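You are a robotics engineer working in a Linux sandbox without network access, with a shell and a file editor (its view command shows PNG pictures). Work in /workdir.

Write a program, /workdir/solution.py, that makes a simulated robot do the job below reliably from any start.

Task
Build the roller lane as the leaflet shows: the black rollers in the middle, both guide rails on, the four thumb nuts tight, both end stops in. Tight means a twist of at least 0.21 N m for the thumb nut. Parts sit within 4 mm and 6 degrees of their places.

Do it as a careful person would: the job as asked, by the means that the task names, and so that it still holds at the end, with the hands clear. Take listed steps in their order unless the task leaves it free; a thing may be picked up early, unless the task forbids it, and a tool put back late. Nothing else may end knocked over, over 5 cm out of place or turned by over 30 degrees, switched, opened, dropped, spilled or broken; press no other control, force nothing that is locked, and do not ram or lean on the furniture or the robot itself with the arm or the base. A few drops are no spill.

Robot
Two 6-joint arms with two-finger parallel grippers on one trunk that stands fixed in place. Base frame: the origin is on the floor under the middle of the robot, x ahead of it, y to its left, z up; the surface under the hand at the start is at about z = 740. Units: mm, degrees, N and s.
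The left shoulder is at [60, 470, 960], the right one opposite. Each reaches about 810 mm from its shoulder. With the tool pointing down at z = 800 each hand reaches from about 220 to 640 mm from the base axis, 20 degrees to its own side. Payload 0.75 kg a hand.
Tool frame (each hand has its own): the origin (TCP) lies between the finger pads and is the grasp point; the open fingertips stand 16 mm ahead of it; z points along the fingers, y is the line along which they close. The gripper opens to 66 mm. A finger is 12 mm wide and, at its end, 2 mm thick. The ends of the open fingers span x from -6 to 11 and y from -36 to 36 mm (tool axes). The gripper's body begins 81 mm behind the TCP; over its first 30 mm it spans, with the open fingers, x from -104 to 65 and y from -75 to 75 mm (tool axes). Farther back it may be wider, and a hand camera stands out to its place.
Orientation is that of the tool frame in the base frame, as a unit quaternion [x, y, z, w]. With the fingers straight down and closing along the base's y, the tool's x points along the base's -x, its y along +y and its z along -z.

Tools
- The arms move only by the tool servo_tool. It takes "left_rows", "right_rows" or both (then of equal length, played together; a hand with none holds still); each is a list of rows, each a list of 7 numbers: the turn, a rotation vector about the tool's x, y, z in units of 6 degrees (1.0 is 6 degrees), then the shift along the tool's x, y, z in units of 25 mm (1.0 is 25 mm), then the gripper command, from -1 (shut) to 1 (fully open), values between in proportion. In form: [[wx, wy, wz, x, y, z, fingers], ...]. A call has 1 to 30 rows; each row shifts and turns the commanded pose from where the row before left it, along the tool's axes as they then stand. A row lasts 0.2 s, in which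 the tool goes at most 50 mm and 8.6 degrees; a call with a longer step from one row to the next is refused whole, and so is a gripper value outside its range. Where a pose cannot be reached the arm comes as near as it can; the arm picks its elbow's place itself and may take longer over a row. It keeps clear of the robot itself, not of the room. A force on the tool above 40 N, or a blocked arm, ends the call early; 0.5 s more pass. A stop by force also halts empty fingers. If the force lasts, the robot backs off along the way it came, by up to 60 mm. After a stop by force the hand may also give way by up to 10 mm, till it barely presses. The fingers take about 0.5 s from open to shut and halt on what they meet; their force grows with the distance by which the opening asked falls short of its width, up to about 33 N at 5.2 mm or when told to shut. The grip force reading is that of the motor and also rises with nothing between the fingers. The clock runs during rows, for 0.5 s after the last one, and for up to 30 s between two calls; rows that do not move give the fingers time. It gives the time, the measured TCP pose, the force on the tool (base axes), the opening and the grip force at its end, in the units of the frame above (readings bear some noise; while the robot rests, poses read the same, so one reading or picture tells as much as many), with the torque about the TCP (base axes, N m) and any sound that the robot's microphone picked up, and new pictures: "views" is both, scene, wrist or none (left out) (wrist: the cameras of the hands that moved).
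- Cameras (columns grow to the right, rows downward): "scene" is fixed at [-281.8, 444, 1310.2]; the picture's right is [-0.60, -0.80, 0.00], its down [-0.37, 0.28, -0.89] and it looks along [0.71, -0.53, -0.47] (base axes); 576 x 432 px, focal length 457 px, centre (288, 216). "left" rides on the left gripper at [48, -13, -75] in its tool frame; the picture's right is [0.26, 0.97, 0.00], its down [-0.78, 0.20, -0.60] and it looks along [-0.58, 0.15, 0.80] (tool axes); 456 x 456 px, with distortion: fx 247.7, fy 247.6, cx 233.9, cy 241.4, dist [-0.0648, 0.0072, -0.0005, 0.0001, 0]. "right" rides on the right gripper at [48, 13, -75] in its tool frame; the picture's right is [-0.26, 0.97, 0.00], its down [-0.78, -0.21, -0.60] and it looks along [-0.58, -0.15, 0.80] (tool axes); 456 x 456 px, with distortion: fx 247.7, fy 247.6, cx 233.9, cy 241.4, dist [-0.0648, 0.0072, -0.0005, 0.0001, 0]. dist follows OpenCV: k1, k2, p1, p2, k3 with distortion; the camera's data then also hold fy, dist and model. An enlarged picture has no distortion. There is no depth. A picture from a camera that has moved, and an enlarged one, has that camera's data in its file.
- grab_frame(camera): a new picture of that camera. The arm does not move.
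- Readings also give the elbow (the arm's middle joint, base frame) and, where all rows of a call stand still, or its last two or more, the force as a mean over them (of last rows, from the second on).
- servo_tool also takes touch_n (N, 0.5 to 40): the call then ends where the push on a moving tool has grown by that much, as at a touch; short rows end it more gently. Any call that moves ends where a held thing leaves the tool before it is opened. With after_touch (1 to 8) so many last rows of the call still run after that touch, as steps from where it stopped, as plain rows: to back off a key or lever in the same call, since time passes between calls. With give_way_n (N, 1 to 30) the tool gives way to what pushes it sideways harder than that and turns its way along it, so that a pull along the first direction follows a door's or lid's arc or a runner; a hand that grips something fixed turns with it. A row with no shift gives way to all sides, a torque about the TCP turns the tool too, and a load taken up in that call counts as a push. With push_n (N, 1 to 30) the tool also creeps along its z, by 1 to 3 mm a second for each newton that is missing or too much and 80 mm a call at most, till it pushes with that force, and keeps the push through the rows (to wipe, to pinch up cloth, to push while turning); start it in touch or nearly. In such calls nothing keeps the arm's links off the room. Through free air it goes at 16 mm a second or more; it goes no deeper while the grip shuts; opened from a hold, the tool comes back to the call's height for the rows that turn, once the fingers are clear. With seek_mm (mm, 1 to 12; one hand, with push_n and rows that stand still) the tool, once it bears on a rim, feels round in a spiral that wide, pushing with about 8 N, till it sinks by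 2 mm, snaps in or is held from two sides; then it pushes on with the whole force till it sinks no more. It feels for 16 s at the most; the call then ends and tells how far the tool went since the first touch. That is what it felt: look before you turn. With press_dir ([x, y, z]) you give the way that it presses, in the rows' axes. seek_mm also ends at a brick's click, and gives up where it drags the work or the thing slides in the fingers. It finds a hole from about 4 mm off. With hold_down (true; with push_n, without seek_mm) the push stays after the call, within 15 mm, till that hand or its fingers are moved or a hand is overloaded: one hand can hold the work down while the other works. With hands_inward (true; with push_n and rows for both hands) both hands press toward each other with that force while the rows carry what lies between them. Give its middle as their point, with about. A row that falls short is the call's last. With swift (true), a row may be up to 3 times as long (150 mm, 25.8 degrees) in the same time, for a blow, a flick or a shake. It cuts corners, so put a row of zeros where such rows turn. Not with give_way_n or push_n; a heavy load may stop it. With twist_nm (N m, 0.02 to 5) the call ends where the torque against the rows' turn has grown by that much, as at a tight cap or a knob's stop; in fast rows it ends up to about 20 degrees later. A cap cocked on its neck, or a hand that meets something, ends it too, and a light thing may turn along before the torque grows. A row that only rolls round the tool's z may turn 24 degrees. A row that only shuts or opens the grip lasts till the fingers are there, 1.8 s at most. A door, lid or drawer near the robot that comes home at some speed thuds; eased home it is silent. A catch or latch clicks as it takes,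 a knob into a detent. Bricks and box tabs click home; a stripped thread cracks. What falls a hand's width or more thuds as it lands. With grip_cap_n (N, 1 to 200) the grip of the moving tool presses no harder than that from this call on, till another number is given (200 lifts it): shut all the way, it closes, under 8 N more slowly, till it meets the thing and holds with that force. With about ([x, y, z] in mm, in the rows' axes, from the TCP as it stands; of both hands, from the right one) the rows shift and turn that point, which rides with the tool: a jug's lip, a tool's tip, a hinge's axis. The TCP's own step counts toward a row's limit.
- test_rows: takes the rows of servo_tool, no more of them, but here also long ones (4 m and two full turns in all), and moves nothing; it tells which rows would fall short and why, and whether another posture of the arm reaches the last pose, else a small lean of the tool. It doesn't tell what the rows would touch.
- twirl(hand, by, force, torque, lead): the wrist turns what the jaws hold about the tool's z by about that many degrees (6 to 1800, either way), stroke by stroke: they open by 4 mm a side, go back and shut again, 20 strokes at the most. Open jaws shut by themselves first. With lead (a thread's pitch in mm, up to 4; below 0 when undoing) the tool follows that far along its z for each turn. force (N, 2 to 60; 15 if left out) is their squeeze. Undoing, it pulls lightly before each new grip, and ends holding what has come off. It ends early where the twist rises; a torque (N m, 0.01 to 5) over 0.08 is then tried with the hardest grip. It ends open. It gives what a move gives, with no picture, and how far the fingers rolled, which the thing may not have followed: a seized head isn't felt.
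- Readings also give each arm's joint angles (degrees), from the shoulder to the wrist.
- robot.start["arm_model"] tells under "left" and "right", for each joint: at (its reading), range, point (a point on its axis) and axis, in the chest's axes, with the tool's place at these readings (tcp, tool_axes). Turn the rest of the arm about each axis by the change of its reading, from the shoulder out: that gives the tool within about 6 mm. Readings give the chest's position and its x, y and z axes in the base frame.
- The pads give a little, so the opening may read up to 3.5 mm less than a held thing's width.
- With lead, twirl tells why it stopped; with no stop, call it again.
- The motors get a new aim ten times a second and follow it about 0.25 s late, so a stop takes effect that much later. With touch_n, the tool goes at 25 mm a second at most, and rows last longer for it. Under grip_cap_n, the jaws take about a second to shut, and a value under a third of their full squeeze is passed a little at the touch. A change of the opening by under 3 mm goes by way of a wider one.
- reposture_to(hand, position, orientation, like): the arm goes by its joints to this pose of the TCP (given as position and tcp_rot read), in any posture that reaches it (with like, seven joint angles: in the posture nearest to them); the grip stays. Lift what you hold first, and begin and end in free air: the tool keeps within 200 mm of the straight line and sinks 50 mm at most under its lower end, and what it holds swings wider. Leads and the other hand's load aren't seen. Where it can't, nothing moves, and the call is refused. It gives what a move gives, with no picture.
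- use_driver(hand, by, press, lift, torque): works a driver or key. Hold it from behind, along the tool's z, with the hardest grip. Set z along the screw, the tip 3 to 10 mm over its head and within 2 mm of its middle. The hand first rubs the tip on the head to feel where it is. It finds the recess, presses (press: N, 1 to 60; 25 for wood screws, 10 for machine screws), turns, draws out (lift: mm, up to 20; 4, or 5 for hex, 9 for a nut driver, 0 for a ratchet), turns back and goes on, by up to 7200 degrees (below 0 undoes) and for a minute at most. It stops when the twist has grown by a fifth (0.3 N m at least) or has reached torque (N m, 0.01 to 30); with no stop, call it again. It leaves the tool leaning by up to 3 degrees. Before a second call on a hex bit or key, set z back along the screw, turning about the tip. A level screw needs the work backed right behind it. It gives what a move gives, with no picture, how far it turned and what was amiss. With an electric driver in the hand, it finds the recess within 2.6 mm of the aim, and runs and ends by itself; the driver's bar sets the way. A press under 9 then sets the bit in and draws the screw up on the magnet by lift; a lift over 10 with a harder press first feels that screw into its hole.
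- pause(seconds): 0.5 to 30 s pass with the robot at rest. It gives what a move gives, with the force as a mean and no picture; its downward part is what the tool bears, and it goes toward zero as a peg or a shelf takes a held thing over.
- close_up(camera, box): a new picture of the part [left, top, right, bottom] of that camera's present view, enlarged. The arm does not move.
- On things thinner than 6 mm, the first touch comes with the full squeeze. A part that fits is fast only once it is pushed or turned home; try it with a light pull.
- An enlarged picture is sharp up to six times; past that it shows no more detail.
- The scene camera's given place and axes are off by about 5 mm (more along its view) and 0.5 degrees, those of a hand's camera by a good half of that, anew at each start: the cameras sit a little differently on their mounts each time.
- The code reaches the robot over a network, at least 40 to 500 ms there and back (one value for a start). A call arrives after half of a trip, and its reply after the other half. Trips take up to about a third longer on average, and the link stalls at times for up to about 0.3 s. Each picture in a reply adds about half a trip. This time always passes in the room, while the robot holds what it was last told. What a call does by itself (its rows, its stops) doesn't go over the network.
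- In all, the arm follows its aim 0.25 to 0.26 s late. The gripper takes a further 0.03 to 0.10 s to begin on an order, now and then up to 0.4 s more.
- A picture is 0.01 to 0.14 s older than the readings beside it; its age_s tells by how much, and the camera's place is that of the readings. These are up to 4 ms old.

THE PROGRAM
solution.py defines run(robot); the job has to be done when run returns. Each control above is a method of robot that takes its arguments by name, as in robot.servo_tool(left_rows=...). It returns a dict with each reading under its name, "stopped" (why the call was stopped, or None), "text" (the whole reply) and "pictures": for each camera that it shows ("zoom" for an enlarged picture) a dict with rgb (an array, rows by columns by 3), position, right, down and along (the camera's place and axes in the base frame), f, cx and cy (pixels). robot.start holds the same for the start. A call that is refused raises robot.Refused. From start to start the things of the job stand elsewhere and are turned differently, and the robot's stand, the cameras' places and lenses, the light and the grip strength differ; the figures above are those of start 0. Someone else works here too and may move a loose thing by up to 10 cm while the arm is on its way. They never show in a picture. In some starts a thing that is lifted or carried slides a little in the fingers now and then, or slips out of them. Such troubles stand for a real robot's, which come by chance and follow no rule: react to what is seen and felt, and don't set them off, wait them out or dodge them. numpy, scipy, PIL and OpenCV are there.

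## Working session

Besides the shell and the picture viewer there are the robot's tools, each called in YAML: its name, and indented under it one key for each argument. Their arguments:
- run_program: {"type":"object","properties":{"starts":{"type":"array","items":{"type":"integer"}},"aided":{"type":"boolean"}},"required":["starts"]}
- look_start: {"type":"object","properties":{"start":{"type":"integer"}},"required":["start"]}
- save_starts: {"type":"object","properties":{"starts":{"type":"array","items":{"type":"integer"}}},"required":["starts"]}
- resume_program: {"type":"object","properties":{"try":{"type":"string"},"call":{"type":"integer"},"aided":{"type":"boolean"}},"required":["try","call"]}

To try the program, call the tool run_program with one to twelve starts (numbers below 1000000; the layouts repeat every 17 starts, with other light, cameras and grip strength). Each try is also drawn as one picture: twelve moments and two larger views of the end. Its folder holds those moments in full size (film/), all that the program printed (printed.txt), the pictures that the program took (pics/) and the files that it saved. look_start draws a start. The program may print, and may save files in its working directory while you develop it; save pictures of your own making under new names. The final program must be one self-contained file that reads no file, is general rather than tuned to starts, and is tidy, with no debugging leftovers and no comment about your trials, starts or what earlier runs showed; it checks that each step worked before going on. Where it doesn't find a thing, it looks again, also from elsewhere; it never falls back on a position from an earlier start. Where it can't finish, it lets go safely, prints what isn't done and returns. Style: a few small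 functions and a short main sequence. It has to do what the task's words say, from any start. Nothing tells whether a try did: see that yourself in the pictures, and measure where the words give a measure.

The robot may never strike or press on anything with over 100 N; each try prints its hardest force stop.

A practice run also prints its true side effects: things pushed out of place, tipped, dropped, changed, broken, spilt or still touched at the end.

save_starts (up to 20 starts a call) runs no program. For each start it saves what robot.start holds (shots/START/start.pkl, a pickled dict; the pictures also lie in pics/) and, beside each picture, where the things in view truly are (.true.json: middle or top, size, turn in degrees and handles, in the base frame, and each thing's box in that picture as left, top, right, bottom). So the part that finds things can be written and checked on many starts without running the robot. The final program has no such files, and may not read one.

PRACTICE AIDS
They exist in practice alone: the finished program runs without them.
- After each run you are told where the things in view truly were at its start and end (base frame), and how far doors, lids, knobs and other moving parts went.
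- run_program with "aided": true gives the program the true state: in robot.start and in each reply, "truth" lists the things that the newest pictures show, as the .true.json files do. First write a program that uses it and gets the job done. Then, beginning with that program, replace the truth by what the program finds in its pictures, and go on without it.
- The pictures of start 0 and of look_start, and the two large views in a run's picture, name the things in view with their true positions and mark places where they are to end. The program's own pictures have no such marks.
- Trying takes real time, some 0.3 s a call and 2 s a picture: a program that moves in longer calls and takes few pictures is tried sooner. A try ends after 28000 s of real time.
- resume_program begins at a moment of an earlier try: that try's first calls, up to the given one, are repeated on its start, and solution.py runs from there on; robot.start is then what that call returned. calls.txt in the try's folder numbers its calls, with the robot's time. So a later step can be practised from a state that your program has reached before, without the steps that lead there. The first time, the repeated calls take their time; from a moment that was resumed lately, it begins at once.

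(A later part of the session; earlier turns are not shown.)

```bash
cd /workdir && cat src/g_find.py src/b_model.py
```

```text
# ---------------------------------------------------------------- finding things

PROBES = {kind: probes(solids) for kind, solids in SHAPES.items()}
# Places on the table (lane axes) for the left and the right camera to look at, round by round.
LOOKS = [((-110, 190), (-130, -300)), ((-130, 40), (-110, -190)), ((0, 60), (-140, -430)),
         ((-230, 120), (-20, -80)), ((-200, 330), (-250, -230)), ((20, 260), (0, -430)), ((-60, 520), (-80, -560))]


def station_probe():
    """Points on the frame, on the stops in their holder and on the table beside the frame."""
    sets = [probes(frame_solids(), 1.5)] + [(apply(t, PROBES["stop"][0]), PROBES["stop"][1]) for t in HOLDER]
    bare = [(x, y, 0) for x in (-45, 0, 45) for y in (-100, -50, 0, 50, 100)]
    bare += [(x, y, 0) for x in (-90, -45, 0, 45, 90) for y in (-222, 222)]
    sets += [(bare, np.zeros(len(bare), int))] * 2
    return tuple(np.concatenate(column) for column in zip(*sets))


def find_frame(cell, pictures, reach, step):
    """Where some pictures show the frame, within reach of where it is believed to be."""
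    for picture in pictures:
        picture.expect(cell.left.bodies + cell.right.bodies)
    steps = np.arange(-reach, reach + 1, step)
    poses = [shifted(cell.frame.pose, [x, y, 0]) for x in steps for y in steps]
    return hunt(by_colour(pictures, *station_probe()), poses, [4, 4, 0, 0, 0, 0])


def align(cell, picture, carrier):
    """Sets a camera, or the hand that carries it, right by the frame in its picture. Tells whether that worked."""
    believed, apparent = carrier.local, find_frame(cell, [picture], 66, 6)
    best = (.55, believed)
    for yaw in (0, -5, 5):
        for x, y in ((0, 0), (0, 20), (0, -20), (15, 0), (-15, 0)):
            if best[0] < .72:
                carrier.local = cell.frame.pose @ inv(apparent @ pose([x, y, 0], turn(Z, yaw))) @ believed
                wanted = [cell.frame, cell.stands, *cell.on(cell.frame)]
                share, count = agreement(fit([picture], cell.bodies(), wanted, [carrier], 8, 24, [believed])[0])
                best = max(best, (share * (count > 100), carrier.local), key=lambda b: b[0])
    carrier.local = best[1]
    trace("align", best[0], gap(believed, best[1]))  #dbg
    return best[1] is not believed


def align_hand(arm, picture):
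    """Finds by the fingers how a hand's camera sits, and by the frame where the hand truly is."""
    cell = arm.cell
    fit([picture], cell.bodies(), arm.fingers, [arm.camera])
    return align(cell, picture, arm.tool) and bool(cell.measure([picture]))


def find_station(cell):
    """Finds the frame with its stands, and sets the cameras and both hands right by it."""
    cameras = {"scene": cell.scene_camera, "left": cell.left.camera, "right": cell.right.camera}
    pictures = [Picture(cell.robot.start["pictures"][name], camera) for name, camera in cameras.items()]
    cell.frame.local = find_frame(cell, pictures, 240, 12)
    for kind, places in (("stop", HOLDER), ("steel", RACK)):
        for place in places:
            cell.add(kind, cell.frame.pose @ place, cell.frame)
    aligned = [align_hand(arm, picture) for arm, picture in zip(cell.arms, pictures[1:])]
    for arm in cell.arms:
        arm.anchor()
        park(arm)
    if align(cell, cell.picture(), cell.scene_camera):
        cell.scene_camera.cov = spread(1, .1)
    for arm, done in zip(cell.arms, aligned):
        for near, slope in ((330, 65), (400, 50), (280, 80), (350, 35)):
            look_at(arm, apply(cell.frame.pose, [[0, arm.side * 110, BAR_TOP]]), near, slope)
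            arm.set_fingers(28)
            done = align_hand(arm, cell.picture(arm))
            arm.width = OPEN
            park(arm)
            if done:
                break
        else:
            raise Trouble(f"the {arm.name} camera does not find the frame")


def sort_rollers(cell):
    """Tells the black rollers in the rack from the steel ones."""
    rollers = [p for p in cell.parts if p.kind == "steel"]
    look_at(cell.left, np.array([p.position for p in rollers]) + ROLLER_RADIUS * Z, 300, 65)
    picture = cell.picture(cell.left)
    picture.expect(cell.left.bodies + cell.right.bodies)
    dark = by_colour([picture], *probes(SHAPES["black"][:1], 12))(np.array([p.pose for p in rollers]))
    trace("dark", dark)  #dbg
    for k in np.argsort(-dark)[:COUNTS["black"]]:
        rollers[k].kind, rollers[k].solids = "black", SHAPES["black"]
    cell.measure([picture])


def shown(edges, part, least=.55):
    share, count = agreement(edges, part)
    return share > least and share * count >= 8


def confirm(cell, pictures, parts, glimpsed=()):
    """Corrects the places of some parts and forgets those that the pictures deny."""
    for part in [*parts, *glimpsed]:
        part.cov = spread(2.5, 2.5, 1, 1, 1, 1.5)
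    edges = cell.measure(pictures, [*parts, *glimpsed])
    for part in [*parts, *glimpsed]:
        share, count = agreement(edges, part)
        if count >= 12 and share < (.15 if part in glimpsed else .4):
            trace("denied", part.kind, part.position, share, count)  #dbg
            cell.forget(part)
    cell.edges = edges; show(edges, "confirm")  #dbg


def stray_spots(cell, pictures, paint, heights):
    """Places (lane axes) at some heights where the pictures show a paint that nothing known accounts for."""
    spots = [np.zeros((0, 3))]
    for picture in pictures:
        rows, columns = np.nonzero(picture.vote[paint] > .6)
        if len(rows):
            eye, rays = picture.camera.position, picture.rays(np.c_[columns, rows])
            for far in (TABLE_Z + np.c_[heights] - eye[2]) / np.minimum(rays[:, 2], -1e-3):
                spots.append((eye + rays * far[:, None])[far < picture.distance[rows, columns] + 5])
    spots = np.unique(np.round(apply(inv(cell.frame.pose), np.vstack(spots)) / 6), axis=0) * 6
    return spots[(spots[:, :2] > [TABLE_EDGE - 10, -660]).all(1) & (spots[:, :2] < [160, 660]).all(1)]


def guesses(cell, pictures, kind):
    """The likeliest poses of a missing part: in a seat or a stand, and on the table in each way that it can lie."""
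    points, paints = PROBES[kind]
    slides = {"nut": np.c_[[0, 4, 8]] * Z, "stop": np.c_[range(-50, 51, 5)] * X}.get(kind, [0 * X])
    for seat in [seat for seat in SEATS if seat.kind == kind and seat not in cell.built] + free_stands(cell, kind):
        places = cell.frame.pose @ seat.local @ [pose(by) for by in slides]
        yield 0, places[by_colour(pictures, points, paints)(places).argmax()]
    spots = stray_spots(cell, pictures, paints[0], [14])[:, :2]
    spots = spots[::len(spots) // 250 + 1]
    floors = TRAY_Z * (np.abs(spots - TRAY) < TRAY_HALF).all(1)
    turns = np.array([pose(rotation=turn(Z, a)) for a in range(0, 360, 60 if kind == "nut" else 8)])
    for rank, rest in enumerate(RESTS[kind] if len(spots) else []):
        poses = np.concatenate([cell.frame.pose @ pose(at) @ turns for at in np.c_[spots, floors]])
        found = hunt(by_colour(pictures, apply(rest, points), paints), poses, [4, 4, 0, 0, 0, 4])
        yield 2 * (rank > 0 and not cell.setbacks), found @ rest


def wild_guesses(cell, pictures, kind, count=20000):
    """Likely poses of a part that has fallen, and may lie anyhow on anything."""
    (points, paints), dice, roll = PROBES[kind], cell.dice, 180 * (KINDS[kind] is not ROLLER)
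    spots = apply(cell.frame.pose, stray_spots(cell, pictures, paints[0], np.arange(6, 120, 6)))
    spots = spots[np.argsort(-sum(p.support(spots, paints[0]) for p in pictures))[:len(spots) // 5]]
    coarse = fine = colour = by_colour(pictures, points, paints)
    if kind in CONTOURS:
        coarse, fine = (lambda poses, contour=by_contour(pictures, kind, paints[0], blur):
                        contour(poses) + (.1 if kind == "steel" else .3) * colour(poses) for blur in (8, 4))
    for _ in range(8 if len(spots) else 0):
        angles = np.c_[dice.uniform(-roll, roll, count), dice.laplace(0, 12, count), dice.uniform(-180, 180, count)]
        poses = np.tile(SAME, (count, 1, 1))
        poses[:, :3, :3] = Rotation.from_euler("xyz", angles, degrees=True).as_matrix()
        on_part = dice.choice(points, count) * dice.uniform([0, 1, 1], 1, (count, 3))
        poses[:, :3, 3] = dice.choice(spots, count) - (poses[:, :3, :3] @ on_part[..., None])[..., 0]
        yield 2, hunt(fine, [hunt(coarse, poses, [12, 5, 5, roll / 9, 5, 5])], [5, 2, 2, roll / 18, 2, 2])


def painted(pictures, part):
    """How well the pictures show the paints that a part turns toward them, from -1 to 1."""
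    points = apply(part.pose, probes(part.solids, 20)[0])
    facing = lambda eye: cast([part], eye, unit(points - eye))[1]
    votes = np.concatenate([p.support(points, facing(p.camera.position)) for p in pictures])
    return votes.sum() / max(np.count_nonzero(votes), 1)


def discover(cell, pictures, kind):
    """Looks for a missing part where such parts lie and, after a setback, anywhere. Returns it if it is found."""
    for picture in pictures:
        picture.expect(cell.bodies() + [cell.bounds])
    best = (0, None)
    for source in (guesses, wild_guesses)[:1 + bool(cell.setbacks)]:
        for rank, guess in source(cell, pictures, kind) if best[0] < 1.75 else ():
            if kind == "steel" or by_colour(pictures, *PROBES[kind])(guess[None])[0] > .2:
                part = cell.add(kind, guess)
                edges = cell.measure(pictures, [part], learn=False)
                share, count = agreement(edges, part)
                trace("   candidate", kind, rank, part.position, share, count, painted(pictures, part))  #dbg
                if shown(edges, part) and (not cell.setbacks or count > (8 if kind == "nut" else 50)):
                    best = max(best, (share + painted(pictures, part) - .1 * rank, part), key=lambda b: b[0])
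                cell.parts.remove(part)
    cell.parts += [best[1]] if best[1] else []
    return best[1]


def surroundings(part):
    """Points round a part that an enlarged picture of it should take in."""
    points = apply(part.pose, KINDS[part.kind].points)
    return np.vstack([points + [x, y, z] for x in (-24, 24) for y in (-24, 24) for z in (-28, 38)])


def gather(cell, eyes, pictures, kind):
    """Finds the missing parts of a kind. After a setback, enlarged pictures tell which way up a nut lies."""
    while kind in cell.missing():
        part = discover(cell, pictures, kind)
        if part and kind == "nut" and cell.setbacks:
            cell.parts.remove(part)
            closer = [cell.picture(eye, surroundings(part)) for eye in eyes]
            snap(cell, closer, None, "closer", kind=kind)  #dbg
            part = discover(cell, closer, kind)
        if not part:
            return


def survey(cell):
    """Looks over the table, first where a part was lost and then from ever more places, till every part is known."""
    arms = [arm for arm in cell.arms if not arm.held]
    eyes = arms + [None] * bool(cell.setbacks)
    for spots in [(spot, spot) for spot in cell.losses[-1:]] + LOOKS:
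        for arm in arms:
            arm.width = OPEN
            with suppress(Trouble):
                look_at(arm, apply(cell.frame.pose, [[*spots[arm.side < 0], 20]]), 320, 65)
        pictures = [cell.picture(eye) for eye in eyes]
        confirm(cell, pictures, cell.on(None))
        for kind in cell.missing():
            gather(cell, eyes, pictures, kind)
        confirm(cell, pictures, cell.on(None))
        report(cell)  #dbg
        if not cell.missing():
            return
    raise Trouble(f"no more of these can be found: {', '.join(cell.missing())}")


def close_looks(arm, part, helped=True):
    """Pictures of a part from the hand at it, and enlarged ones from the other hand and the scene camera."""
    others = [None] + [arm.other] * helped
    return [arm.cell.picture(arm)] + [arm.cell.picture(eye, surroundings(part)) for eye in others]


def locate(cell, pictures, part, doubt):
    """Fits a part to the pictures, hunting for it farther off if need be. Tells whether they show it."""
    believed, part.cov = part.pose, spread(*doubt)
    edges = cell.measure(pictures, [part])
    show(edges, part.kind)  #dbg
    trace("locate", part.kind, to_twist(inv(believed) @ part.pose), [agreement([e], part) for e in edges])  #dbg
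    if shown(edges, part, .7):
        return True
    pictures = [e.picture for e in edges if e is edges[0] or agreement([e])[0] > .25]
    edges = cell.measure(pictures, [part], learn=False)
    results = [(agreement(edges, part)[0] * shown(edges, part), part.pose)]
    for picture in pictures:
        picture.expect([b for b in cell.bodies() if b is not part])
    judge = by_outline(edges, part) if part.kind == "steel" else by_colour(pictures, *PROBES[part.kind])
    for scale in (1, 2, 4):
        part.put(hunt(judge, [believed], scale * np.array(doubt)), part.parent, part.cov)
        edges = cell.measure(pictures, [part], learn=False)
        trace("  hunted", to_twist(inv(believed) @ part.pose), [agreement([e], part) for e in edges])  #dbg
        results.append((agreement(edges, part)[0] * shown(edges, part), part.pose))
    share, where = max(results, key=lambda r: r[0])
    part.put(where if share else believed, part.parent, part.cov)
    return share > 0


# ---------------------------------------------------------------- the parts (mm)
# Lane axes: origin on the table under the middle of the frame, x across the lane, y along it.

TABLE_Z, TABLE_EDGE = 740.0, -255.0
BAR_X, BAR_TOP, STUD_Y, STUD_TOP = 90.0, 60.0, 150.0, 80.0
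NOTCHES, AXLE_Z = (-112.5, -37.5, 37.5, 112.5), 54.5
SLOT_Y, STOP_Z = 190.0, 12.5
RACK_X, RACK_Y, RACK_Z = (-167.0, -89.0, -11.0, 67.0), 335.0, 31.0
HOLDER_X, HOLDER_Y, HOLDER_Z = (7.0, 63.0), -340.0, 5.0
TRAY, TRAY_HALF, TRAY_Z = (-130.0, -310.0), 60.0, 5.0
ROLLER_RADIUS, RAIL_FOOT, FIN_TOP, FIN_END, STOP_TOP = 24.9, 4.0, 35.6, 107.2, 82.5
NUT_RADIUS, NUT_TOP, PITCH = 13.5, 18.8, 1.25
FINGERTIP = 16.5


def frame_solids():
    cuts = [(-SLOT_Y, 2.9)] + [(y, 4.8) for y in NOTCHES] + [(SLOT_Y, 2.9)]
    teeth = np.reshape([-204.8] + [y + s * half for y, half in cuts for s in (-1, 1)] + [204.8], (-1, 2))
    solids = []
    for side in (-1, 1):
        x, top = (side * BAR_X - 12.85, side * BAR_X + 12.85), BAR_TOP - .1
        solids += [box(x, (-204.8, 204.8), (.4, 38), "black"), box(x, (-187.1, 187.1), (38, 50.5), "black"),
                   box((-77, 77), (side * 149.5 - 19.5, side * 149.5 + 19.5), (0, 6), "steel")]
        for k, (a, b) in enumerate(teeth):
            foot, ca, cb = 38 if k in (0, 6) else 50.5, .3 if k == 0 else 2, .3 if k == 6 else 2
            profile = [(a, foot), (b, foot), (b, top - cb), (b - cb, top), (a + ca, top), (a, top - ca)]
            solids.append(prism(profile, 0, *x, "black"))
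        solids += [cylinder((side * BAR_X, y), 3.7, 2, top, STUD_TOP, "steel", 12) for y in (-STUD_Y, STUD_Y)]
    return solids


def stand_solids():
    """The nut tray, the holder of the end stops and the roller rack."""
    both = np.array([-1, 1])
    solids = [box(TRAY[0] + TRAY_HALF * both, TRAY[1] + TRAY_HALF * both, (.3, TRAY_Z), "grey"),
              box(np.mean(HOLDER_X) + 49.5 * both, HOLDER_Y + 84.8 * both, (.3, 4.4), "grey")]
    solids += [box(x + s * 5.5 + 2.5 * both, HOLDER_Y + 60 * both, (4, 20), "cap", sharp=False)
               for x in HOLDER_X for s in both]
    solids += [cylinder(np.add(TRAY, (x, y)), 2.5, 2, TRAY_Z, 15, "grey", 6, sharp=False)
               for x in 36 * both for y in 36 * both]
    return solids + [box((RACK_X[0] - 32, RACK_X[-1] + 32), RACK_Y + s * 50 + 8 * both, (0, 10), "cap", sharp=False)
                     for s in both]


def bound_solids():
    """The table, and the room behind the frame where the leaflet stands."""
    return [box((-600, 600), (-900, 900), (-50, 0), "table"),
            prism([(125, 0), (500, 0), (500, 270), (255, 270)], 1, -330, 330, "table")]


def beyond_solids():
    """What is seen past the near edge of the table, where no colour can be told beforehand."""
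    return [box((-3000, TABLE_EDGE), (-3000, 3000), (-2, -1), "hand", sharp=False)]


def trunk_solids():
    """The beam of the robot's stand, from the middle of its chest."""
    return [box((-200, 183), (-700, 700), (-400, -102), "hand")]


def roller_solids(paint):
    solids = [cylinder((0, 0), ROLLER_RADIUS, 0, -70.1, 70.1, paint, 32), cylinder((0, 0), 4, 0, -91, 91, "mirror", 12)]
    for s in (-1, 1):
        solids += [taper((circle((0, 0), ROLLER_RADIUS, 32), s * 70.1), (circle((0, 0), 23, 32), s * 73), 0, "cap"),
                   cylinder((0, 0), 9, 0, s * 73, s * 74, "steel", 12, sharp=False)]
    return solids


def rail_solids():
    holes = [cylinder((y, 0), 4.7, 2, 0, RAIL_FOOT, "blue", 16) for y in (-STUD_Y, STUD_Y)]
    return [box((-165, 165), (-12, 12), (0, RAIL_FOOT), "blue", holes=holes),
            box((-FIN_END, FIN_END), (-2.5, 2.5), (RAIL_FOOT, FIN_TOP), "blue")]


def stop_solids():
    half = [(88.5, 25.5), (88.5, STOP_TOP - 4), (84.5, STOP_TOP)]
    plate = half + [(-x, z) for x, z in half[::-1]]
    return [prism(plate, 1, -2, 2, "yellow"), box((-75, 75), (-2, 2), (0, 25.5), "yellow")]


def nut_solids():
    sizes = (12.5, 4.7), (NUT_RADIUS, 6), (NUT_RADIUS, NUT_TOP - 1.8), (12.3, NUT_TOP)
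    rings = [(circle((0, 0), radius, 24), z) for radius, z in sizes]
    return [taper(a, b, 2, "red") for a, b in zip(rings, rings[1:])] + [
        cylinder((0, 0), 8.2, 2, 0, 4.7, "brass", 16), cylinder((0, 0), 4.2, 2, NUT_TOP, NUT_TOP + .05, "bore", 16)]


def finger_solids(side):
    section = lambda x, y, z: (rectangle(x, side * np.array(y)), z)
    tip, middle = section((-1.95, 8.15), (0, 1.6), FINGERTIP), section((-16.15, 16.85), (3.8, 19.4), -25.6)
    return [taper(tip, middle, 2, "hand"), taper(middle, section((-30, 23), (4.5, 26), -46), 2, "hand", sharp=False),
            box((-35, 29), (side * 4, side * 27), (-62, -44), "hand", sharp=False),
            box((-28, 21), (side * 4, side * 27), (-81, -62), "hand", sharp=False)]


def palm_solids():
    """The slide, the motor and the two camera mounts of a gripper."""
    return [box((-37, 26), (-75, 75), (-104, -81), "hand", sharp=False),
            box((-45, 26), (-30, 30), (-215, -104), "hand", sharp=False),
            prism([(-45, -135), (-82, -140), (-118, -120), (-110, -95), (-45, -115)], 1, -28, 28, "hand", sharp=False),
            box((26, 66), (-24, 24), (-100, -77), "hand", sharp=False)]


def limb_ends(shoulder, q):
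    """The cross sections at both ends of the upper arm and of the forearm."""
    _, axes, points = links(shoulder, q)
    ends = np.array([points[1:3], points[2:4]])
    across = unit(cross(ends[:, 1] - ends[:, 0], axes[1]))
    return [e[:, None] + np.array(rectangle((-28, 28), (-33, 33))) @ [a, axes[1]] for e, a in zip(ends, across)]


FINGERS, PALM = [finger_solids(s) for s in (-1, 1)], palm_solids()
SHAPES = {"steel": roller_solids("mirror"), "black": roller_solids("black"), "rail": rail_solids(),
          "stop": stop_solids(), "nut": nut_solids()}
COUNTS = {"rail": 2, "nut": 4, "stop": 2, "black": 2, "steel": 2}
MASSES = {"rail": .15, "nut": .02, "stop": .08, "black": .38, "steel": .38}
ALONG = turn(Z, 90)
RACK = [pose([x, RACK_Y, RACK_Z], ALONG) for x in RACK_X]
HOLDER = [pose([x, HOLDER_Y, HOLDER_Z], ALONG) for x in HOLDER_X]
# The ways in which each part can lie on a flat surface, the usual one first.
RESTS = {"rail": [pose(), pose(12.6 * Z, turn(X, 106.7))], "stop": [pose(2 * Z, turn(X, 90))],
         "nut": [pose(), pose(NUT_RADIUS * Z, turn(X, 90)), pose(NUT_TOP * Z, turn(X, 180))],
         "black": [pose(ROLLER_RADIUS * Z)], "steel": [pose(ROLLER_RADIUS * Z)]}
# Lines that outline each long part from most sides; that of a roller holds for an eye on its z axis.
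ARCH = circle((0, 0), ROLLER_RADIUS, 12)[:7]
ROLLER_CONTOUR = [[(70, *p) for p in ARCH] + [(-70, *p) for p in ARCH[::-1]] + [(70, *ARCH[0])]]
STOP_CONTOUR = (0, 0), (75, 0), (75, 25.5), (88.5, 25.5), (88.5, STOP_TOP), (0, STOP_TOP)
CONTOURS = {"steel": ROLLER_CONTOUR, "black": ROLLER_CONTOUR,
            "rail": [[(-165, -12, 2), (165, -12, 2), (165, 12, 2), (-165, 12, 2), (-165, -12, 2)],
                     [(-FIN_END, 0, 6), (-FIN_END, 0, FIN_TOP), (FIN_END, 0, FIN_TOP), (FIN_END, 0, 6)]],
            "stop": [[(s * x, 0, z) for x, z in STOP_CONTOUR] for s in (-1, 1)]}
```

```bash
cd /workdir && grep -E "^MOVE|WRENCH|HEIGHT|TROUBLE|STOP|REACH|END|CRASH|denied|PLACED" runs/040_start402/trace.txt | cut -c1-220 | tail -70
```

```text
MOVE left steel [411.77 270.16 771.  ] -> hand [-175.87   64.94  165.  ] cost 2.07 grip -18.86 36.00 tilt 0.00 call 34
MOVE right steel [325.4   -0.48 905.84] -> steel roller 1 [   0.  -112.5   54.5] cost 1.47 grip -3.86 36.00 tilt 0.00 call 48
PLACED steel roller 1 [0.36 -0.71 0] 
MOVE left black [489.77 270.16 771.  ] -> black roller 2 [  0.  -37.5  54.5] cost 1.48 grip 5.00 -15.00 tilt 40.00 call 93
PLACED black roller 2 [1.23 -1.01 0] 
MOVE left black [567.77 270.16 771.  ] -> black roller 3 [ 0.  37.5 54.5] cost 0.73 grip 5.00 -15.00 tilt 24.00 call 136
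PLACED black roller 3 [0.68 -1.12 0] 
MOVE left steel [333.77 270.16 771.  ] -> steel roller 4 [  0.  112.5  54.5] cost 0.14 grip 5.00 -15.00 tilt 0.00 call 176
PLACED steel roller 4 [0.62 -0.80 0] 
MOVE right rail [346.64 -58.4  740.04] -> far guide rail [90.  0. 60.] cost 1.39 grip -32.83 30.00 tilt 5.00 call 223
PLACED far guide rail [2.18 -1.31 0.80] 
MOVE right rail [283.06 -49.81 739.85] -> near guide rail [-90.   0.  60.] cost 0.00 grip 2.50 0.00 tilt 0.00 call 271
PLACED near guide rail [1.20 -2.00 0.77] 
MOVE right nut [ 368.33 -373.8   745.4 ] -> far right thumb nut [  90. -150.   64.] cost 0.06 grip -0.17 15.00 tilt 0.00 call 329
PLACED far right thumb nut [0.28 -1.57 0.49] 
WRENCH right 185 130 0.00 call 368
HEIGHT 6.29 
   STOP 432 servo_tool stopped in row 9 (right hand): the arm was blocked (hand on something outside); the commanded pose is now the measured one
TROUBLE the fingers caught on the nut call 434
WRENCH right 185 130 0.00 call 436
HEIGHT -0.71 
HEIGHT -1.73 
MOVE right nut [ 301.24 -268.11  740.16] -> near right thumb nut [ -90. -150.   64.] cost 0.01 grip 2.50 0.00 tilt 0.00 call 519
TROUBLE the nut did not stay where it was put call 558
MOVE right nut [ 387.85 -537.99  739.34] -> near right thumb nut [ -90. -150.   64.] cost 0.08 grip 2.50 0.00 tilt 0.00 call 568
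TROUBLE the nut does not go in call 609
MOVE right nut [ 394.49 -221.2   866.59] -> near right thumb nut [ -90. -150.   64.] cost 0.74 grip 3.12 1.01 tilt 0.00 call 610
   STOP 629 servo_tool stopped in row 1 (right hand): the force on the tool passed its limit at 43 N (the readings are from after the stop); the commanded pose is now the measured one
TROUBLE the nut does not go in call 631
MOVE right nut [ 411.37 -214.56  869.27] -> near right thumb nut [ -90. -150.   64.] cost 1.44 grip 3.72 1.84 tilt 0.00 call 632
TROUBLE the nut is not seen in the fingers call 641
MOVE right nut [ 410.65 -215.13  835.69] -> near right thumb nut [ -90. -150.   64.] cost 1.70 grip 3.60 1.86 tilt 0.00 call 641
   STOP 661 servo_tool stopped in row 1 (right hand): the force on the tool passed its limit at 49 N (the readings are from after the stop); the commanded pose is now the measured one
TROUBLE the nut does not go in call 663
MOVE right nut [ 410.03 -213.55  871.29] -> near right thumb nut [ -90. -150.   64.] cost 2.02 grip 3.62 2.02 tilt 0.00 call 664
TROUBLE the nut is not seen in the fingers call 673
MOVE right nut [ 410.34 -215.38  836.81] -> near right thumb nut [ -90. -150.   64.] cost 0.78 grip 3.49 2.03 tilt 0.00 call 673
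TROUBLE the nut is not seen in the fingers call 683
MOVE right nut [ 409.39 -216.53  834.07] -> near right thumb nut [ -90. -150.   64.] cost 1.54 grip 3.70 2.08 tilt 0.00 call 683
TROUBLE the nut is not seen in the fingers call 693
TROUBLE there is no place to leave the nut call 693
TROUBLE there is no place to leave the nut call 693
TROUBLE there is no place to leave the nut call 693
TROUBLE there is no place to leave the nut call 693
TROUBLE there is no place to leave the nut call 693
TROUBLE there is no place to leave the nut call 693
TROUBLE there is no place to leave the nut call 693
TROUBLE there is no place to leave the nut call 693
END calls 693 cpu 444.32 MB 327
```

```bash
cd /workdir && awk '/WRENCH right 185 130 0.00 call 368/{f=1} f{print} /TROUBLE the nut does not go in call 609/{exit}' runs/040_start402/trace.txt | cut -c1-230; ls runs/040_start402 | head -100; cat ov.py
```

```text
WRENCH right 185 130 0.00 call 368
travel left 28 0.00 [ 0.01  0.    0.16  0.   -0.2   0.08]
locate nut [-0.01 -0.14 -1.49  0.07  0.14 -0.  ] [[0.84 106] [0.32 44]]
  hunted [-0.06 -0.04 -1.65  1.03  0.32  0.  ] [[0.90 105] [0.28 43]]
  hunted [ 0.54 -0.04 -2.03  2.26 -2.47 -0.32] [[0.76 109] [0.30 43]]
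  hunted [ 1.72 -0.09 -2.75  2.38 -5.21  0.19] [[0.77 112] [0.23 44]]
HEIGHT 6.29 
travel right 38 0.00 [-0.08 -0.5   0.88 -0.03 -0.17  0.01]
   stroke h 6.3 len 130 op 26.4 twist 0.06 lag -0.6 [-0.08 -0.67 -0.83]
   stroke h 5.8 len 130 op 26.7 twist 0.04 lag -0.5 [ 0.43  0.26 -1.78]
   stroke h 5.4 len 130 op 26.7 twist 0.09 lag -0.3 [ 0.48  0.45 -1.15]
   stroke h 4.9 len 130 op 26.4 twist 0.03 lag -0.6 [-0.4  -0.37 -1.07]
   stroke h 4.5 len 130 op 26.9 twist 0.06 lag -0.5 [-0.37 -0.87  0.47]
   stroke h 4.0 len 130 op 26.8 twist 0.04 lag -0.5 [ 0.36  0.79 -0.23]
   stroke h 3.6 len 130 op 26.5 twist 0.02 lag -0.8 [-0.3  -0.64 -0.43]
   stroke h 3.1 len 130 op 26.5 twist 0.04 lag -0.8 [0.28 0.27 0.39]
   stroke h 2.7 len 130 op 27.0 twist 0.07 lag -0.8 [ 0.34  0.37 -1.34]
   stroke h 2.2 len 130 op 26.9 twist 0.07 lag -0.7 [-0.58 -1.08  0.41]
   stroke h 1.8 len 130 op 26.2 twist 0.06 lag -0.5 [0.11 0.02 0.46]
   stroke h 1.3 len 130 op 26.4 twist 0.03 lag -0.4 [ 0.44  0.23 -0.3 ]
   stroke h 0.9 len 130 op 26.7 twist 0.03 lag -0.7 [-0.04 -0.25  0.44]
   stroke h 0.4 len 44 op 26.8 twist 0.00 lag -0.3 [-0.13 -0.33  1.68]
   stroke h 0.3 len 44 op 26.5 twist 0.08 lag -0.7 [ 0.05  1.41 -0.95]
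   stroke h 0.1 len 44 op 26.3 twist 0.07 lag -0.7 [-0.24  0.82 -1.41]
   stroke h -0.0 len 44 op 26.4 twist 0.08 lag -0.5 [ 0.18 -0.82  0.37]
   stroke h -0.2 len 44 op 26.0 twist 0.07 lag -0.7 [ 0.2  -0.42 -0.83]
   halts 40.00 [0.03 0.02 0.07 0.04 0.02 0.01]
   stroke h -0.3 len 44 op 40.4 twist 0.07 lag -0.3 [ 2.98 -2.81  5.45]
   STOP 432 servo_tool stopped in row 9 (right hand): the arm was blocked (hand on something outside); the commanded pose is now the measured one
TROUBLE the fingers caught on the nut call 434
   TEXT 435 [stops so far: 1]
   TEXT 436 [stops so far: 1]
WRENCH right 185 130 0.00 call 436
   TEXT 437 [stops so far: 1]
locate nut [-0.18  0.1  -6.08 -0.01 -0.05 -0.  ] [[0.87 98] [0.22 41]]
  hunted [-0.21  0.83 -7.16  1.15 -0.55  0.13] [[0.80 103] [0.26 35]]
  hunted [ 0.03  0.97 -7.    2.16 -1.73  0.68] [[0.82 107] [0.29 35]]
  hunted [-0.04  1.01 -7.07  2.48 -1.33  0.29] [[0.83 100] [0.28 36]]
HEIGHT -0.71 
   TEXT 441 [stops so far: 1]
travel right 12 0.00 [ 0.06 -0.19 -0.08 -0.08 -0.07  0.16]
   TEXT 442 [stops so far: 1]
   TEXT 443 [stops so far: 1]
   TEXT 444 [stops so far: 1]
   TEXT 445 [stops so far: 1]
   TEXT 446 [stops so far: 1]
   TEXT 447 [stops so far: 1]
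   TEXT 448 [stops so far: 1]
   TEXT 449 [stops so far: 1]
   TEXT 450 [stops so far: 1]
   TEXT 451 [stops so far: 1]
   TEXT 452 [stops so far: 1]
   TEXT 453 [stops so far: 1]
   halts 40.00 [0.04 0.04 0.02 0.02 0.03 0.01]
   stroke h -0.7 len 44 op 39.6 twist 0.04 lag -0.2 [-1.68  1.42 -5.4 ]
   TEXT 454 [stops so far: 1]
   TEXT 455 [stops so far: 1]
   TEXT 456 [stops so far: 1]
   TEXT 457 [stops so far: 1]
   TEXT 458 [stops so far: 1]
   TEXT 459 [stops so far: 1]
   TEXT 460 [stops so far: 1]
   TEXT 461 [stops so far: 1]
   TEXT 462 [stops so far: 1]
   halts 0.00 [0.06 0.03 0.04 0.05 0.03 0.06]
   stroke h -0.7 len 44 op 27.0 twist 0.06 lag -0.5 [-0.01  0.32 -1.63]
   TEXT 463 [stops so far: 1]
   TEXT 464 [stops so far: 1]
   TEXT 465 [stops so far: 1]
   TEXT 466 [stops so far: 1]
   TEXT 467 [stops so far: 1]
   TEXT 468 [stops so far: 1]
   TEXT 469 [stops so far: 1]
   TEXT 470 [stops so far: 1]
   halts 0.00 [0.07 0.05 0.05 0.00 0.04 0.05]
   stroke h -0.7 len 44 op 26.5 twist 0.07 lag -0.7 [-0.17  0.76 -0.13]
   TEXT 471 [stops so far: 1]
   TEXT 472 [stops so far: 1]
   TEXT 473 [stops so far: 1]
   TEXT 474 [stops so far: 1]
   TEXT 475 [stops so far: 1]
   TEXT 476 [stops so far: 1]
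   TEXT 477 [stops so far: 1]
   TEXT 478 [stops so far: 1]
   halts 0.00 [0.06 0.08 0.03 0.06 0.05 0.05]
   stroke h -0.7 len 44 op 26.9 twist 0.08 lag -0.8 [ 0.37 -0.78  0.65]
   TEXT 479 [stops so far: 1]
   TEXT 480 [stops so far: 1]
   TEXT 481 [stops so far: 1]
   TEXT 482 [stops so far: 1]
   TEXT 483 [stops so far: 1]
   TEXT 484 [stops so far: 1]
   TEXT 485 [stops so far: 1]
   halts 0.00 [0.09 0.06 0.05 0.03 0.07 0.07]
   stroke h -0.7 len 44 op 26.3 twist 0.09 lag -0.7 [ 0.16  0.23 -0.14]
   TEXT 486 [stops so far: 1]
   TEXT 487 [stops so far: 1]
   TEXT 488 [stops so far: 1]
   TEXT 489 [stops so far: 1]
   TEXT 490 [stops so far: 1]
   TEXT 491 [stops so far: 1]
   TEXT 492 [stops so far: 1]
   TEXT 493 [stops so far: 1]
   halts 0.00 [0.10 0.05 0.01 0.06 0.07 0.03]
   stroke h -0.7 len 44 op 26.5 twist 0.10 lag -0.6 [ 0.23  0.53 -0.54]
   TEXT 494 [stops so far: 1]
   TEXT 495 [stops so far: 1]
   TEXT 496 [stops so far: 1]
   TEXT 497 [stops so far: 1]
   TEXT 498 [stops so far: 1]
   TEXT 499 [stops so far: 1]
   TEXT 500 [stops so far: 1]
   TEXT 501 [stops so far: 1]
   halts 0.00 [0.12 0.11 0.07 0.08 0.04 0.11]
   stroke h -0.7 len 44 op 27.1 twist 0.12 lag -0.6 [0.11 0.01 0.76]
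   TEXT 502 [stops so far: 1]
   TEXT 503 [stops so far: 1]
   TEXT 504 [stops so far: 1]
   TEXT 505 [stops so far: 1]
   TEXT 506 [stops so far: 1]
   TEXT 507 [stops so far: 1]
   TEXT 508 [stops so far: 1]
   halts 0.00 [0.06 0.13 0.11 0.20 0.31 0.42]
   stroke h -0.7 len 44 op 26.4 twist 0.42 lag -2.1 [ 0.55 -1.7  -0.05]
   TEXT 509 [stops so far: 1]
   TEXT 510 [stops so far: 1]
   TEXT 511 [stops so far: 1]
   TEXT 512 [stops so far: 1]
   TEXT 513 [stops so far: 1]
   TEXT 514 [stops so far: 1]
   TEXT 515 [stops so far: 1]
   halts 0.00 [0.15 0.37 0.50 0.51 0.35 0.23]
   stroke h -0.7 len 44 op 26.5 twist 0.51 lag -1.8 [ 0.95 -3.81 -0.95]
   TEXT 516 [stops so far: 1]
   TEXT 517 [stops so far: 1]
locate nut [-0.23  0.12 -0.89 -0.11 -0.04  0.  ] [[0.77 111] [0.23 35]]
  hunted [-0.74  0.58 -1.77  0.47  1.56  0.01] [[0.72 111] [0.34 32]]
  hunted [-1.39  1.63 -4.4   0.81 -0.9   0.17] [[0.55 99] [0.07 30]]
  hunted [-2.28  1.26 -5.26 -2.9   1.32 -0.13] [[0.45 97] [0.12 25]]
HEIGHT -1.73 
MOVE right nut [ 301.24 -268.11  740.16] -> near right thumb nut [ -90. -150.   64.] cost 0.01 grip 2.50 0.00 tilt 0.00 call 519
   TEXT 524 [stops so far: 1]
travel right 24 0.00 [ 0.15 -0.4  -0.19 -0.06  0.23  0.12]
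sight nut [ 0.23 -0.38 -0.22 -0.31 -0.06 -0.15] [0.98 89] 
   TEXT 526 [stops so far: 1]
   TEXT 527 [stops so far: 1]
sight nut [ 0.11 -0.27 -0.31 -0.03 -0.16 -0.03] [0.91 111] 
   TEXT 529 [stops so far: 1]
   TEXT 530 [stops so far: 1]
   TEXT 531 [stops so far: 1]
   TEXT 532 [stops so far: 1]
   TEXT 533 [stops so far: 1]
gripped nut [-1.6  -1.07 -0.22  0.34 -0.22 -0.11] 26.30
   TEXT 534 [stops so far: 1]
   TEXT 537 [stops so far: 1]
travel right 17 0.00 [-0.02 -0.52  0.36  0.13 -0.14 -0.02]
   TEXT 539 [stops so far: 1]
travel left 24 0.00 [ 0.05 -0.47  0.56  0.43 -0.06  0.18]
locate nut [ 0.53  0.32  1.61  0.01  0.36 -0.15] [[0.81 98] [1.00 15] [0.94 35]]
in hand 
   TEXT 543 [stops so far: 1]
   TEXT 544 [stops so far: 1]
   down 26.5 h 27.0 lag -0.5 stalls 0 [ 1.03 -0.41]
   TEXT 545 [stops so far: 1]
   down 23.3 h 24.2 lag 0.5 stalls 0 [-1.3   0.08]
   TEXT 546 [stops so far: 1]
   down 20.8 h 20.6 lag 1.0 stalls 0 [-0.79 -0.47]
   TEXT 547 [stops so far: 1]
   down 20.8 h 19.9 lag -0.2 stalls 0 [-0.44 -0.24]
   TEXT 548 [stops so far: 1]
   down 18.3 h 18.7 lag -0.9 stalls 0 [ 0.53 -0.41]
   TEXT 549 [stops so far: 1]
   down 15.8 h 16.1 lag 0.5 stalls 0 [0.83 0.71]
   TEXT 550 [stops so far: 1]
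   down 13.3 h 15.6 lag 0.5 stalls 0 [-0.87 -0.21]
   TEXT 551 [stops so far: 1]
   down 10.8 h 13.0 lag 0.5 stalls 0 [-0.51 -0.5 ]
   TEXT 552 [stops so far: 1]
   down 8.3 h 10.6 lag 0.5 stalls 0 [-0.08 -1.21]
   TEXT 553 [stops so far: 1]
   down 5.8 h 7.7 lag 0.5 stalls 0 [-0.   -0.36]
   TEXT 554 [stops so far: 1]
   TEXT 555 [stops so far: 1]
locate nut [ 0.47 -0.06 -0.95 -0.06 -0.41 -0.06] [[0.74 96] [0.46 46] [0.47 93]]
  hunted [ 0.98  1.03 -1.52  6.47 -2.32 -1.43] [[0.71 93] [0.41 41] [0.36 85]]
  hunted [ 2.06  0.9  -2.41  5.04 -7.12 -5.25] [[0.79 100] [0.24 45] [0.29 84]]
  hunted [ 1.73  0.2  -2.19  2.27 -5.36 -0.34] [[0.81 97] [0.21 48] [0.24 85]]
TROUBLE the nut did not stay where it was put call 558
   TEXT 560 [stops so far: 1]
travel left 5 0.00 [-0.17 -0.23  0.6   0.12 -0.47 -0.02]
   TEXT 562 [stops so far: 1]
travel right 8 0.00 [ 0.15  0.21 -0.26 -0.   -0.07 -0.09]
   candidate nut 0 [ 412.78 -215.09  808.16] 0.71 66 0.61
   candidate nut 0 [ 459.68 -216.33  738.97] 0.69 16 1.00
   candidate nut 0 [ 451.68 -216.15  753.09] 0.22 9 0.64
   candidate nut 0 [ 465.45 -217.65  758.69] 0.25 4 0.13
   candidate nut 2 [ 414.62 -218.17  831.27] 0.80 41 0.41
   candidate nut 2 [ 411.91 -214.75  833.29] 0.84 45 0.34
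   candidate nut 2 [ 412.39 -214.99  833.22] 0.85 46 0.32
   candidate nut 2 [ 410.14 -214.55  830.94] 0.80 56 0.20
   candidate nut 2 [ 411.42 -214.77  832.47] 0.76 49 0.28
   candidate nut 2 [ 409.54 -213.69  809.11] 0.75 53 0.65
   candidate nut 2 [ 416.11 -216.7   831.72] 0.74 38 0.41
   candidate nut 2 [ 407.83 -215.63  810.68] 0.65 51 0.60
   candidate nut 0 [ 413.14 -213.74  809.6 ] 0.66 313 0.74
   candidate nut 0 [ 461.21 -214.02  739.19] 0.43 99 1.00
   candidate nut 0 [ 450.8  -212.5   751.23] 0.57 53 0.87
   candidate nut 0 [ 463.93 -214.02  758.42] 0.54 74 -0.07
   candidate nut 2 [ 412.32 -215.84  832.3 ] 0.58 263 0.47
   candidate nut 2 [ 412.97 -214.15  835.07] 0.63 233 0.26
   candidate nut 2 [ 414.65 -211.07  809.16] 0.54 289 0.83
   candidate nut 2 [ 411.24 -213.28  832.45] 0.63 276 0.33
   candidate nut 2 [ 412.97 -213.94  831.73] 0.63 274 0.28
   candidate nut 2 [ 412.48 -216.86  833.05] 0.56 255 0.32
   candidate nut 2 [ 412.52 -216.61  833.19] 0.57 258 0.30
   candidate nut 2 [ 412.8  -216.45  832.41] 0.57 261 0.36
   know nut [-217.13 -316.88   -0.7 ] [ -0.36  -0.93 120.28] 
   know nut [-112.92 -473.15   -0.66] [   0.54   -0.44 -179.89] 
   know nut [ -50.67 -149.72    9.96] [74.73 60.68 60.28] 
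MOVE right nut [ 387.85 -537.99  739.34] -> near right thumb nut [ -90. -150.   64.] cost 0.08 grip 2.50 0.00 tilt 0.00 call 568
   TEXT 570 [stops so far: 1]
travel left 22 0.00 [-0.28 -0.1   0.05 -0.12  0.11 -0.11]
   TEXT 572 [stops so far: 1]
travel right 16 0.00 [ 0.15 -0.07  0.07 -0.28 -0.5   0.78]
sight nut [ 0.4  -0.44 -0.39  0.08 -0.04  0.03] [0.96 89] 
   TEXT 574 [stops so far: 1]
sight nut [ 0.05 -0.1  -0.41 -0.06 -0.5   0.04] [0.91 113] 
   TEXT 576 [stops so far: 1]
   TEXT 577 [stops so far: 1]
   TEXT 578 [stops so far: 1]
   TEXT 579 [stops so far: 1]
   TEXT 580 [stops so far: 1]
gripped nut [ 0.81  0.82  0.52 -0.04  0.21  0.13] 26.50
   TEXT 581 [stops so far: 1]
   TEXT 584 [stops so far: 1]
travel right 20 0.00 [ 0.04 -0.12  0.03 -0.07 -0.13  0.36]
   TEXT 586 [stops so far: 1]
travel left 24 0.00 [-0.21  0.06 -0.6   0.95  0.19 -0.97]
locate nut [-1.54  0.07  1.79  0.02  1.01 -0.04] [[0.66 93] [0.95 22] [0.66 44]]
  hunted [-1.42  0.36  1.37  4.22  1.05  1.12] [[0.44 84] [1.00 19] [0.79 38]]
  hunted [-0.9   0.07  1.17  6.85 -0.05 -2.57] [[0.30 87] [1.00 19] [0.70 37]]
  hunted [-1.97 -2.2   0.8   9.48  2.65  4.85] [[0.07 89] [0.91 22] [0.55 33]]
in hand 
   TEXT 590 [stops so far: 1]
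   TEXT 591 [stops so far: 1]
   down 26.9 h 27.3 lag -1.4 stalls 0 [-0.19 -0.2 ]
   TEXT 592 [stops so far: 1]
   down 23.5 h 26.8 lag 0.4 stalls 0 [-0.43 -0.02]
   TEXT 593 [stops so far: 1]
   down 20.3 h 26.6 lag 3.3 stalls 0 [-0.53 -0.28]
   TEXT 594 [stops so far: 1]
   down 17.3 h 26.3 lag 6.3 stalls 0 [-0.87 -0.36]
   TEXT 595 [stops so far: 1]
   down 14.4 h 26.2 lag 9.0 stalls 0 [-1.05 -0.48]
   TEXT 596 [stops so far: 1]
   down 11.5 h 26.1 lag 11.8 stalls 0 [-1.33 -0.53]
   TEXT 597 [stops so far: 1]
   down 8.7 h 24.9 lag 14.6 stalls 0 [-1.52 -0.36]
   TEXT 598 [stops so far: 1]
   down 6.2 h 24.7 lag 16.2 stalls 0 [-1.53 -0.4 ]
   TEXT 599 [stops so far: 1]
   down 3.7 h 24.7 lag 18.5 stalls 0 [-1.53 -0.39]
   TEXT 600 [stops so far: 1]
   down 1.2 h 24.6 lag 20.0 stalls 0 [-1.5  -0.42]
   TEXT 601 [stops so far: 1]
   down -1.3 h 24.4 lag 20.0 stalls 0 [-1.58 -0.41]
   TEXT 602 [stops so far: 1]
   down -3.6 h 24.4 lag 20.0 stalls 1 [-1.59 -0.43]
   TEXT 603 [stops so far: 1]
   down -3.6 h 24.1 lag 20.0 stalls 2 [-1.95 -0.64]
   TEXT 604 [stops so far: 1]
   down -3.9 h 24.0 lag 20.0 stalls 3 [-1.87 -0.55]
   TEXT 605 [stops so far: 1]
   down -4.0 h 24.0 lag 20.0 stalls 4 [-1.97 -0.45]
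   TEXT 606 [stops so far: 1]
   down -4.0 h 24.0 lag 20.0 stalls 5 [-1.9  -0.39]
   TEXT 607 [stops so far: 1]
   down -4.0 h 24.0 lag 20.0 stalls 6 [-1.79 -0.34]
   TEXT 608 [stops so far: 1]
   down -4.0 h 24.0 lag 20.0 stalls 7 [-1.54 -0.44]
   TEXT 609 [stops so far: 1]
   down -4.0 h 24.0 lag 20.0 stalls 8 [-1.54 -0.32]
TROUBLE the nut does not go in call 609
calls.txt
film
film.png
log.pkl
ov_0028_0.jpg
ov_0028_1.jpg
ov_0034_0.jpg
ov_0034_1.jpg
ov_0039_0.jpg
ov_0041_0.jpg
ov_0053_0.jpg
ov_0053_1.jpg
ov_0053_2.jpg
ov_0057_0.jpg
ov_0057_1.jpg
ov_0057_2.jpg
ov_0076_0.jpg
ov_0076_1.jpg
ov_0076_2.jpg
ov_0093_0.jpg
ov_0093_1.jpg
ov_0093_2.jpg
ov_0101_0.jpg
ov_0104_0.jpg
ov_0117_0.jpg
ov_0117_1.jpg
ov_0117_2.jpg
ov_0136_0.jpg
ov_0136_1.jpg
ov_0136_2.jpg
ov_0145_0.jpg
ov_0147_0.jpg
ov_0159_0.jpg
ov_0159_1.jpg
ov_0159_2.jpg
ov_0176_0.jpg
ov_0176_1.jpg
ov_0176_2.jpg
ov_0183_0.jpg
ov_0186_0.jpg
ov_0197_0.jpg
ov_0197_1.jpg
ov_0197_2.jpg
ov_0216_0.jpg
ov_0216_1.jpg
ov_0216_2.jpg
ov_0223_0.jpg
ov_0223_1.jpg
ov_0228_0.jpg
ov_0231_0.jpg
ov_0244_0.jpg
ov_0244_1.jpg
ov_0244_2.jpg
ov_0271_0.jpg
ov_0271_1.jpg
ov_0271_2.jpg
ov_0277_0.jpg
ov_0282_0.jpg
ov_0296_0.jpg
ov_0296_1.jpg
ov_0296_2.jpg
ov_0322_0.jpg
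ov_0322_1.jpg
ov_0322_2.jpg
ov_0329_0.jpg
ov_0329_1.jpg
ov_0334_0.jpg
ov_0337_0.jpg
ov_0349_0.jpg
ov_0349_1.jpg
ov_0349_2.jpg
ov_0368_0.jpg
ov_0368_1.jpg
ov_0368_2.jpg
ov_0373_0.jpg
ov_0373_1.jpg
ov_0439_0.jpg
ov_0439_1.jpg
ov_0519_0.jpg
ov_0519_1.jpg
ov_0525_0.jpg
ov_0528_0.jpg
ov_0542_0.jpg
ov_0542_1.jpg
ov_0542_2.jpg
ov_0558_0.jpg
ov_0558_1.jpg
ov_0558_2.jpg
ov_0565_0.jpg
ov_0565_1.jpg
ov_0565_2.jpg
ov_0568_0.jpg
ov_0568_1.jpg
ov_0568_2.jpg
ov_0573_0.jpg
ov_0575_0.jpg
ov_0589_0.jpg
ov_0589_1.jpg
ov_0589_2.jpg
ov_0620_0.jpg
import sys,glob; from mont import mont
d=sys.argv[1]; mont('/tmp/m.png',[f for k in sys.argv[4:] for f in sorted(glob.glob(f'runs/{d}/ov_{int(k):04d}_*.jpg'))],int(sys.argv[2]),float(sys.argv[3]))
```

```bash
cd /workdir && python3 ov.py 040_start402 3 1.0 368 542 558 && cp /tmp/m.png /tmp/a.png && python3 ov.py 040_start402 2 1.0 373 439 519 && cp /tmp/m.png /tmp/b.png
```

```text
(no output)
```

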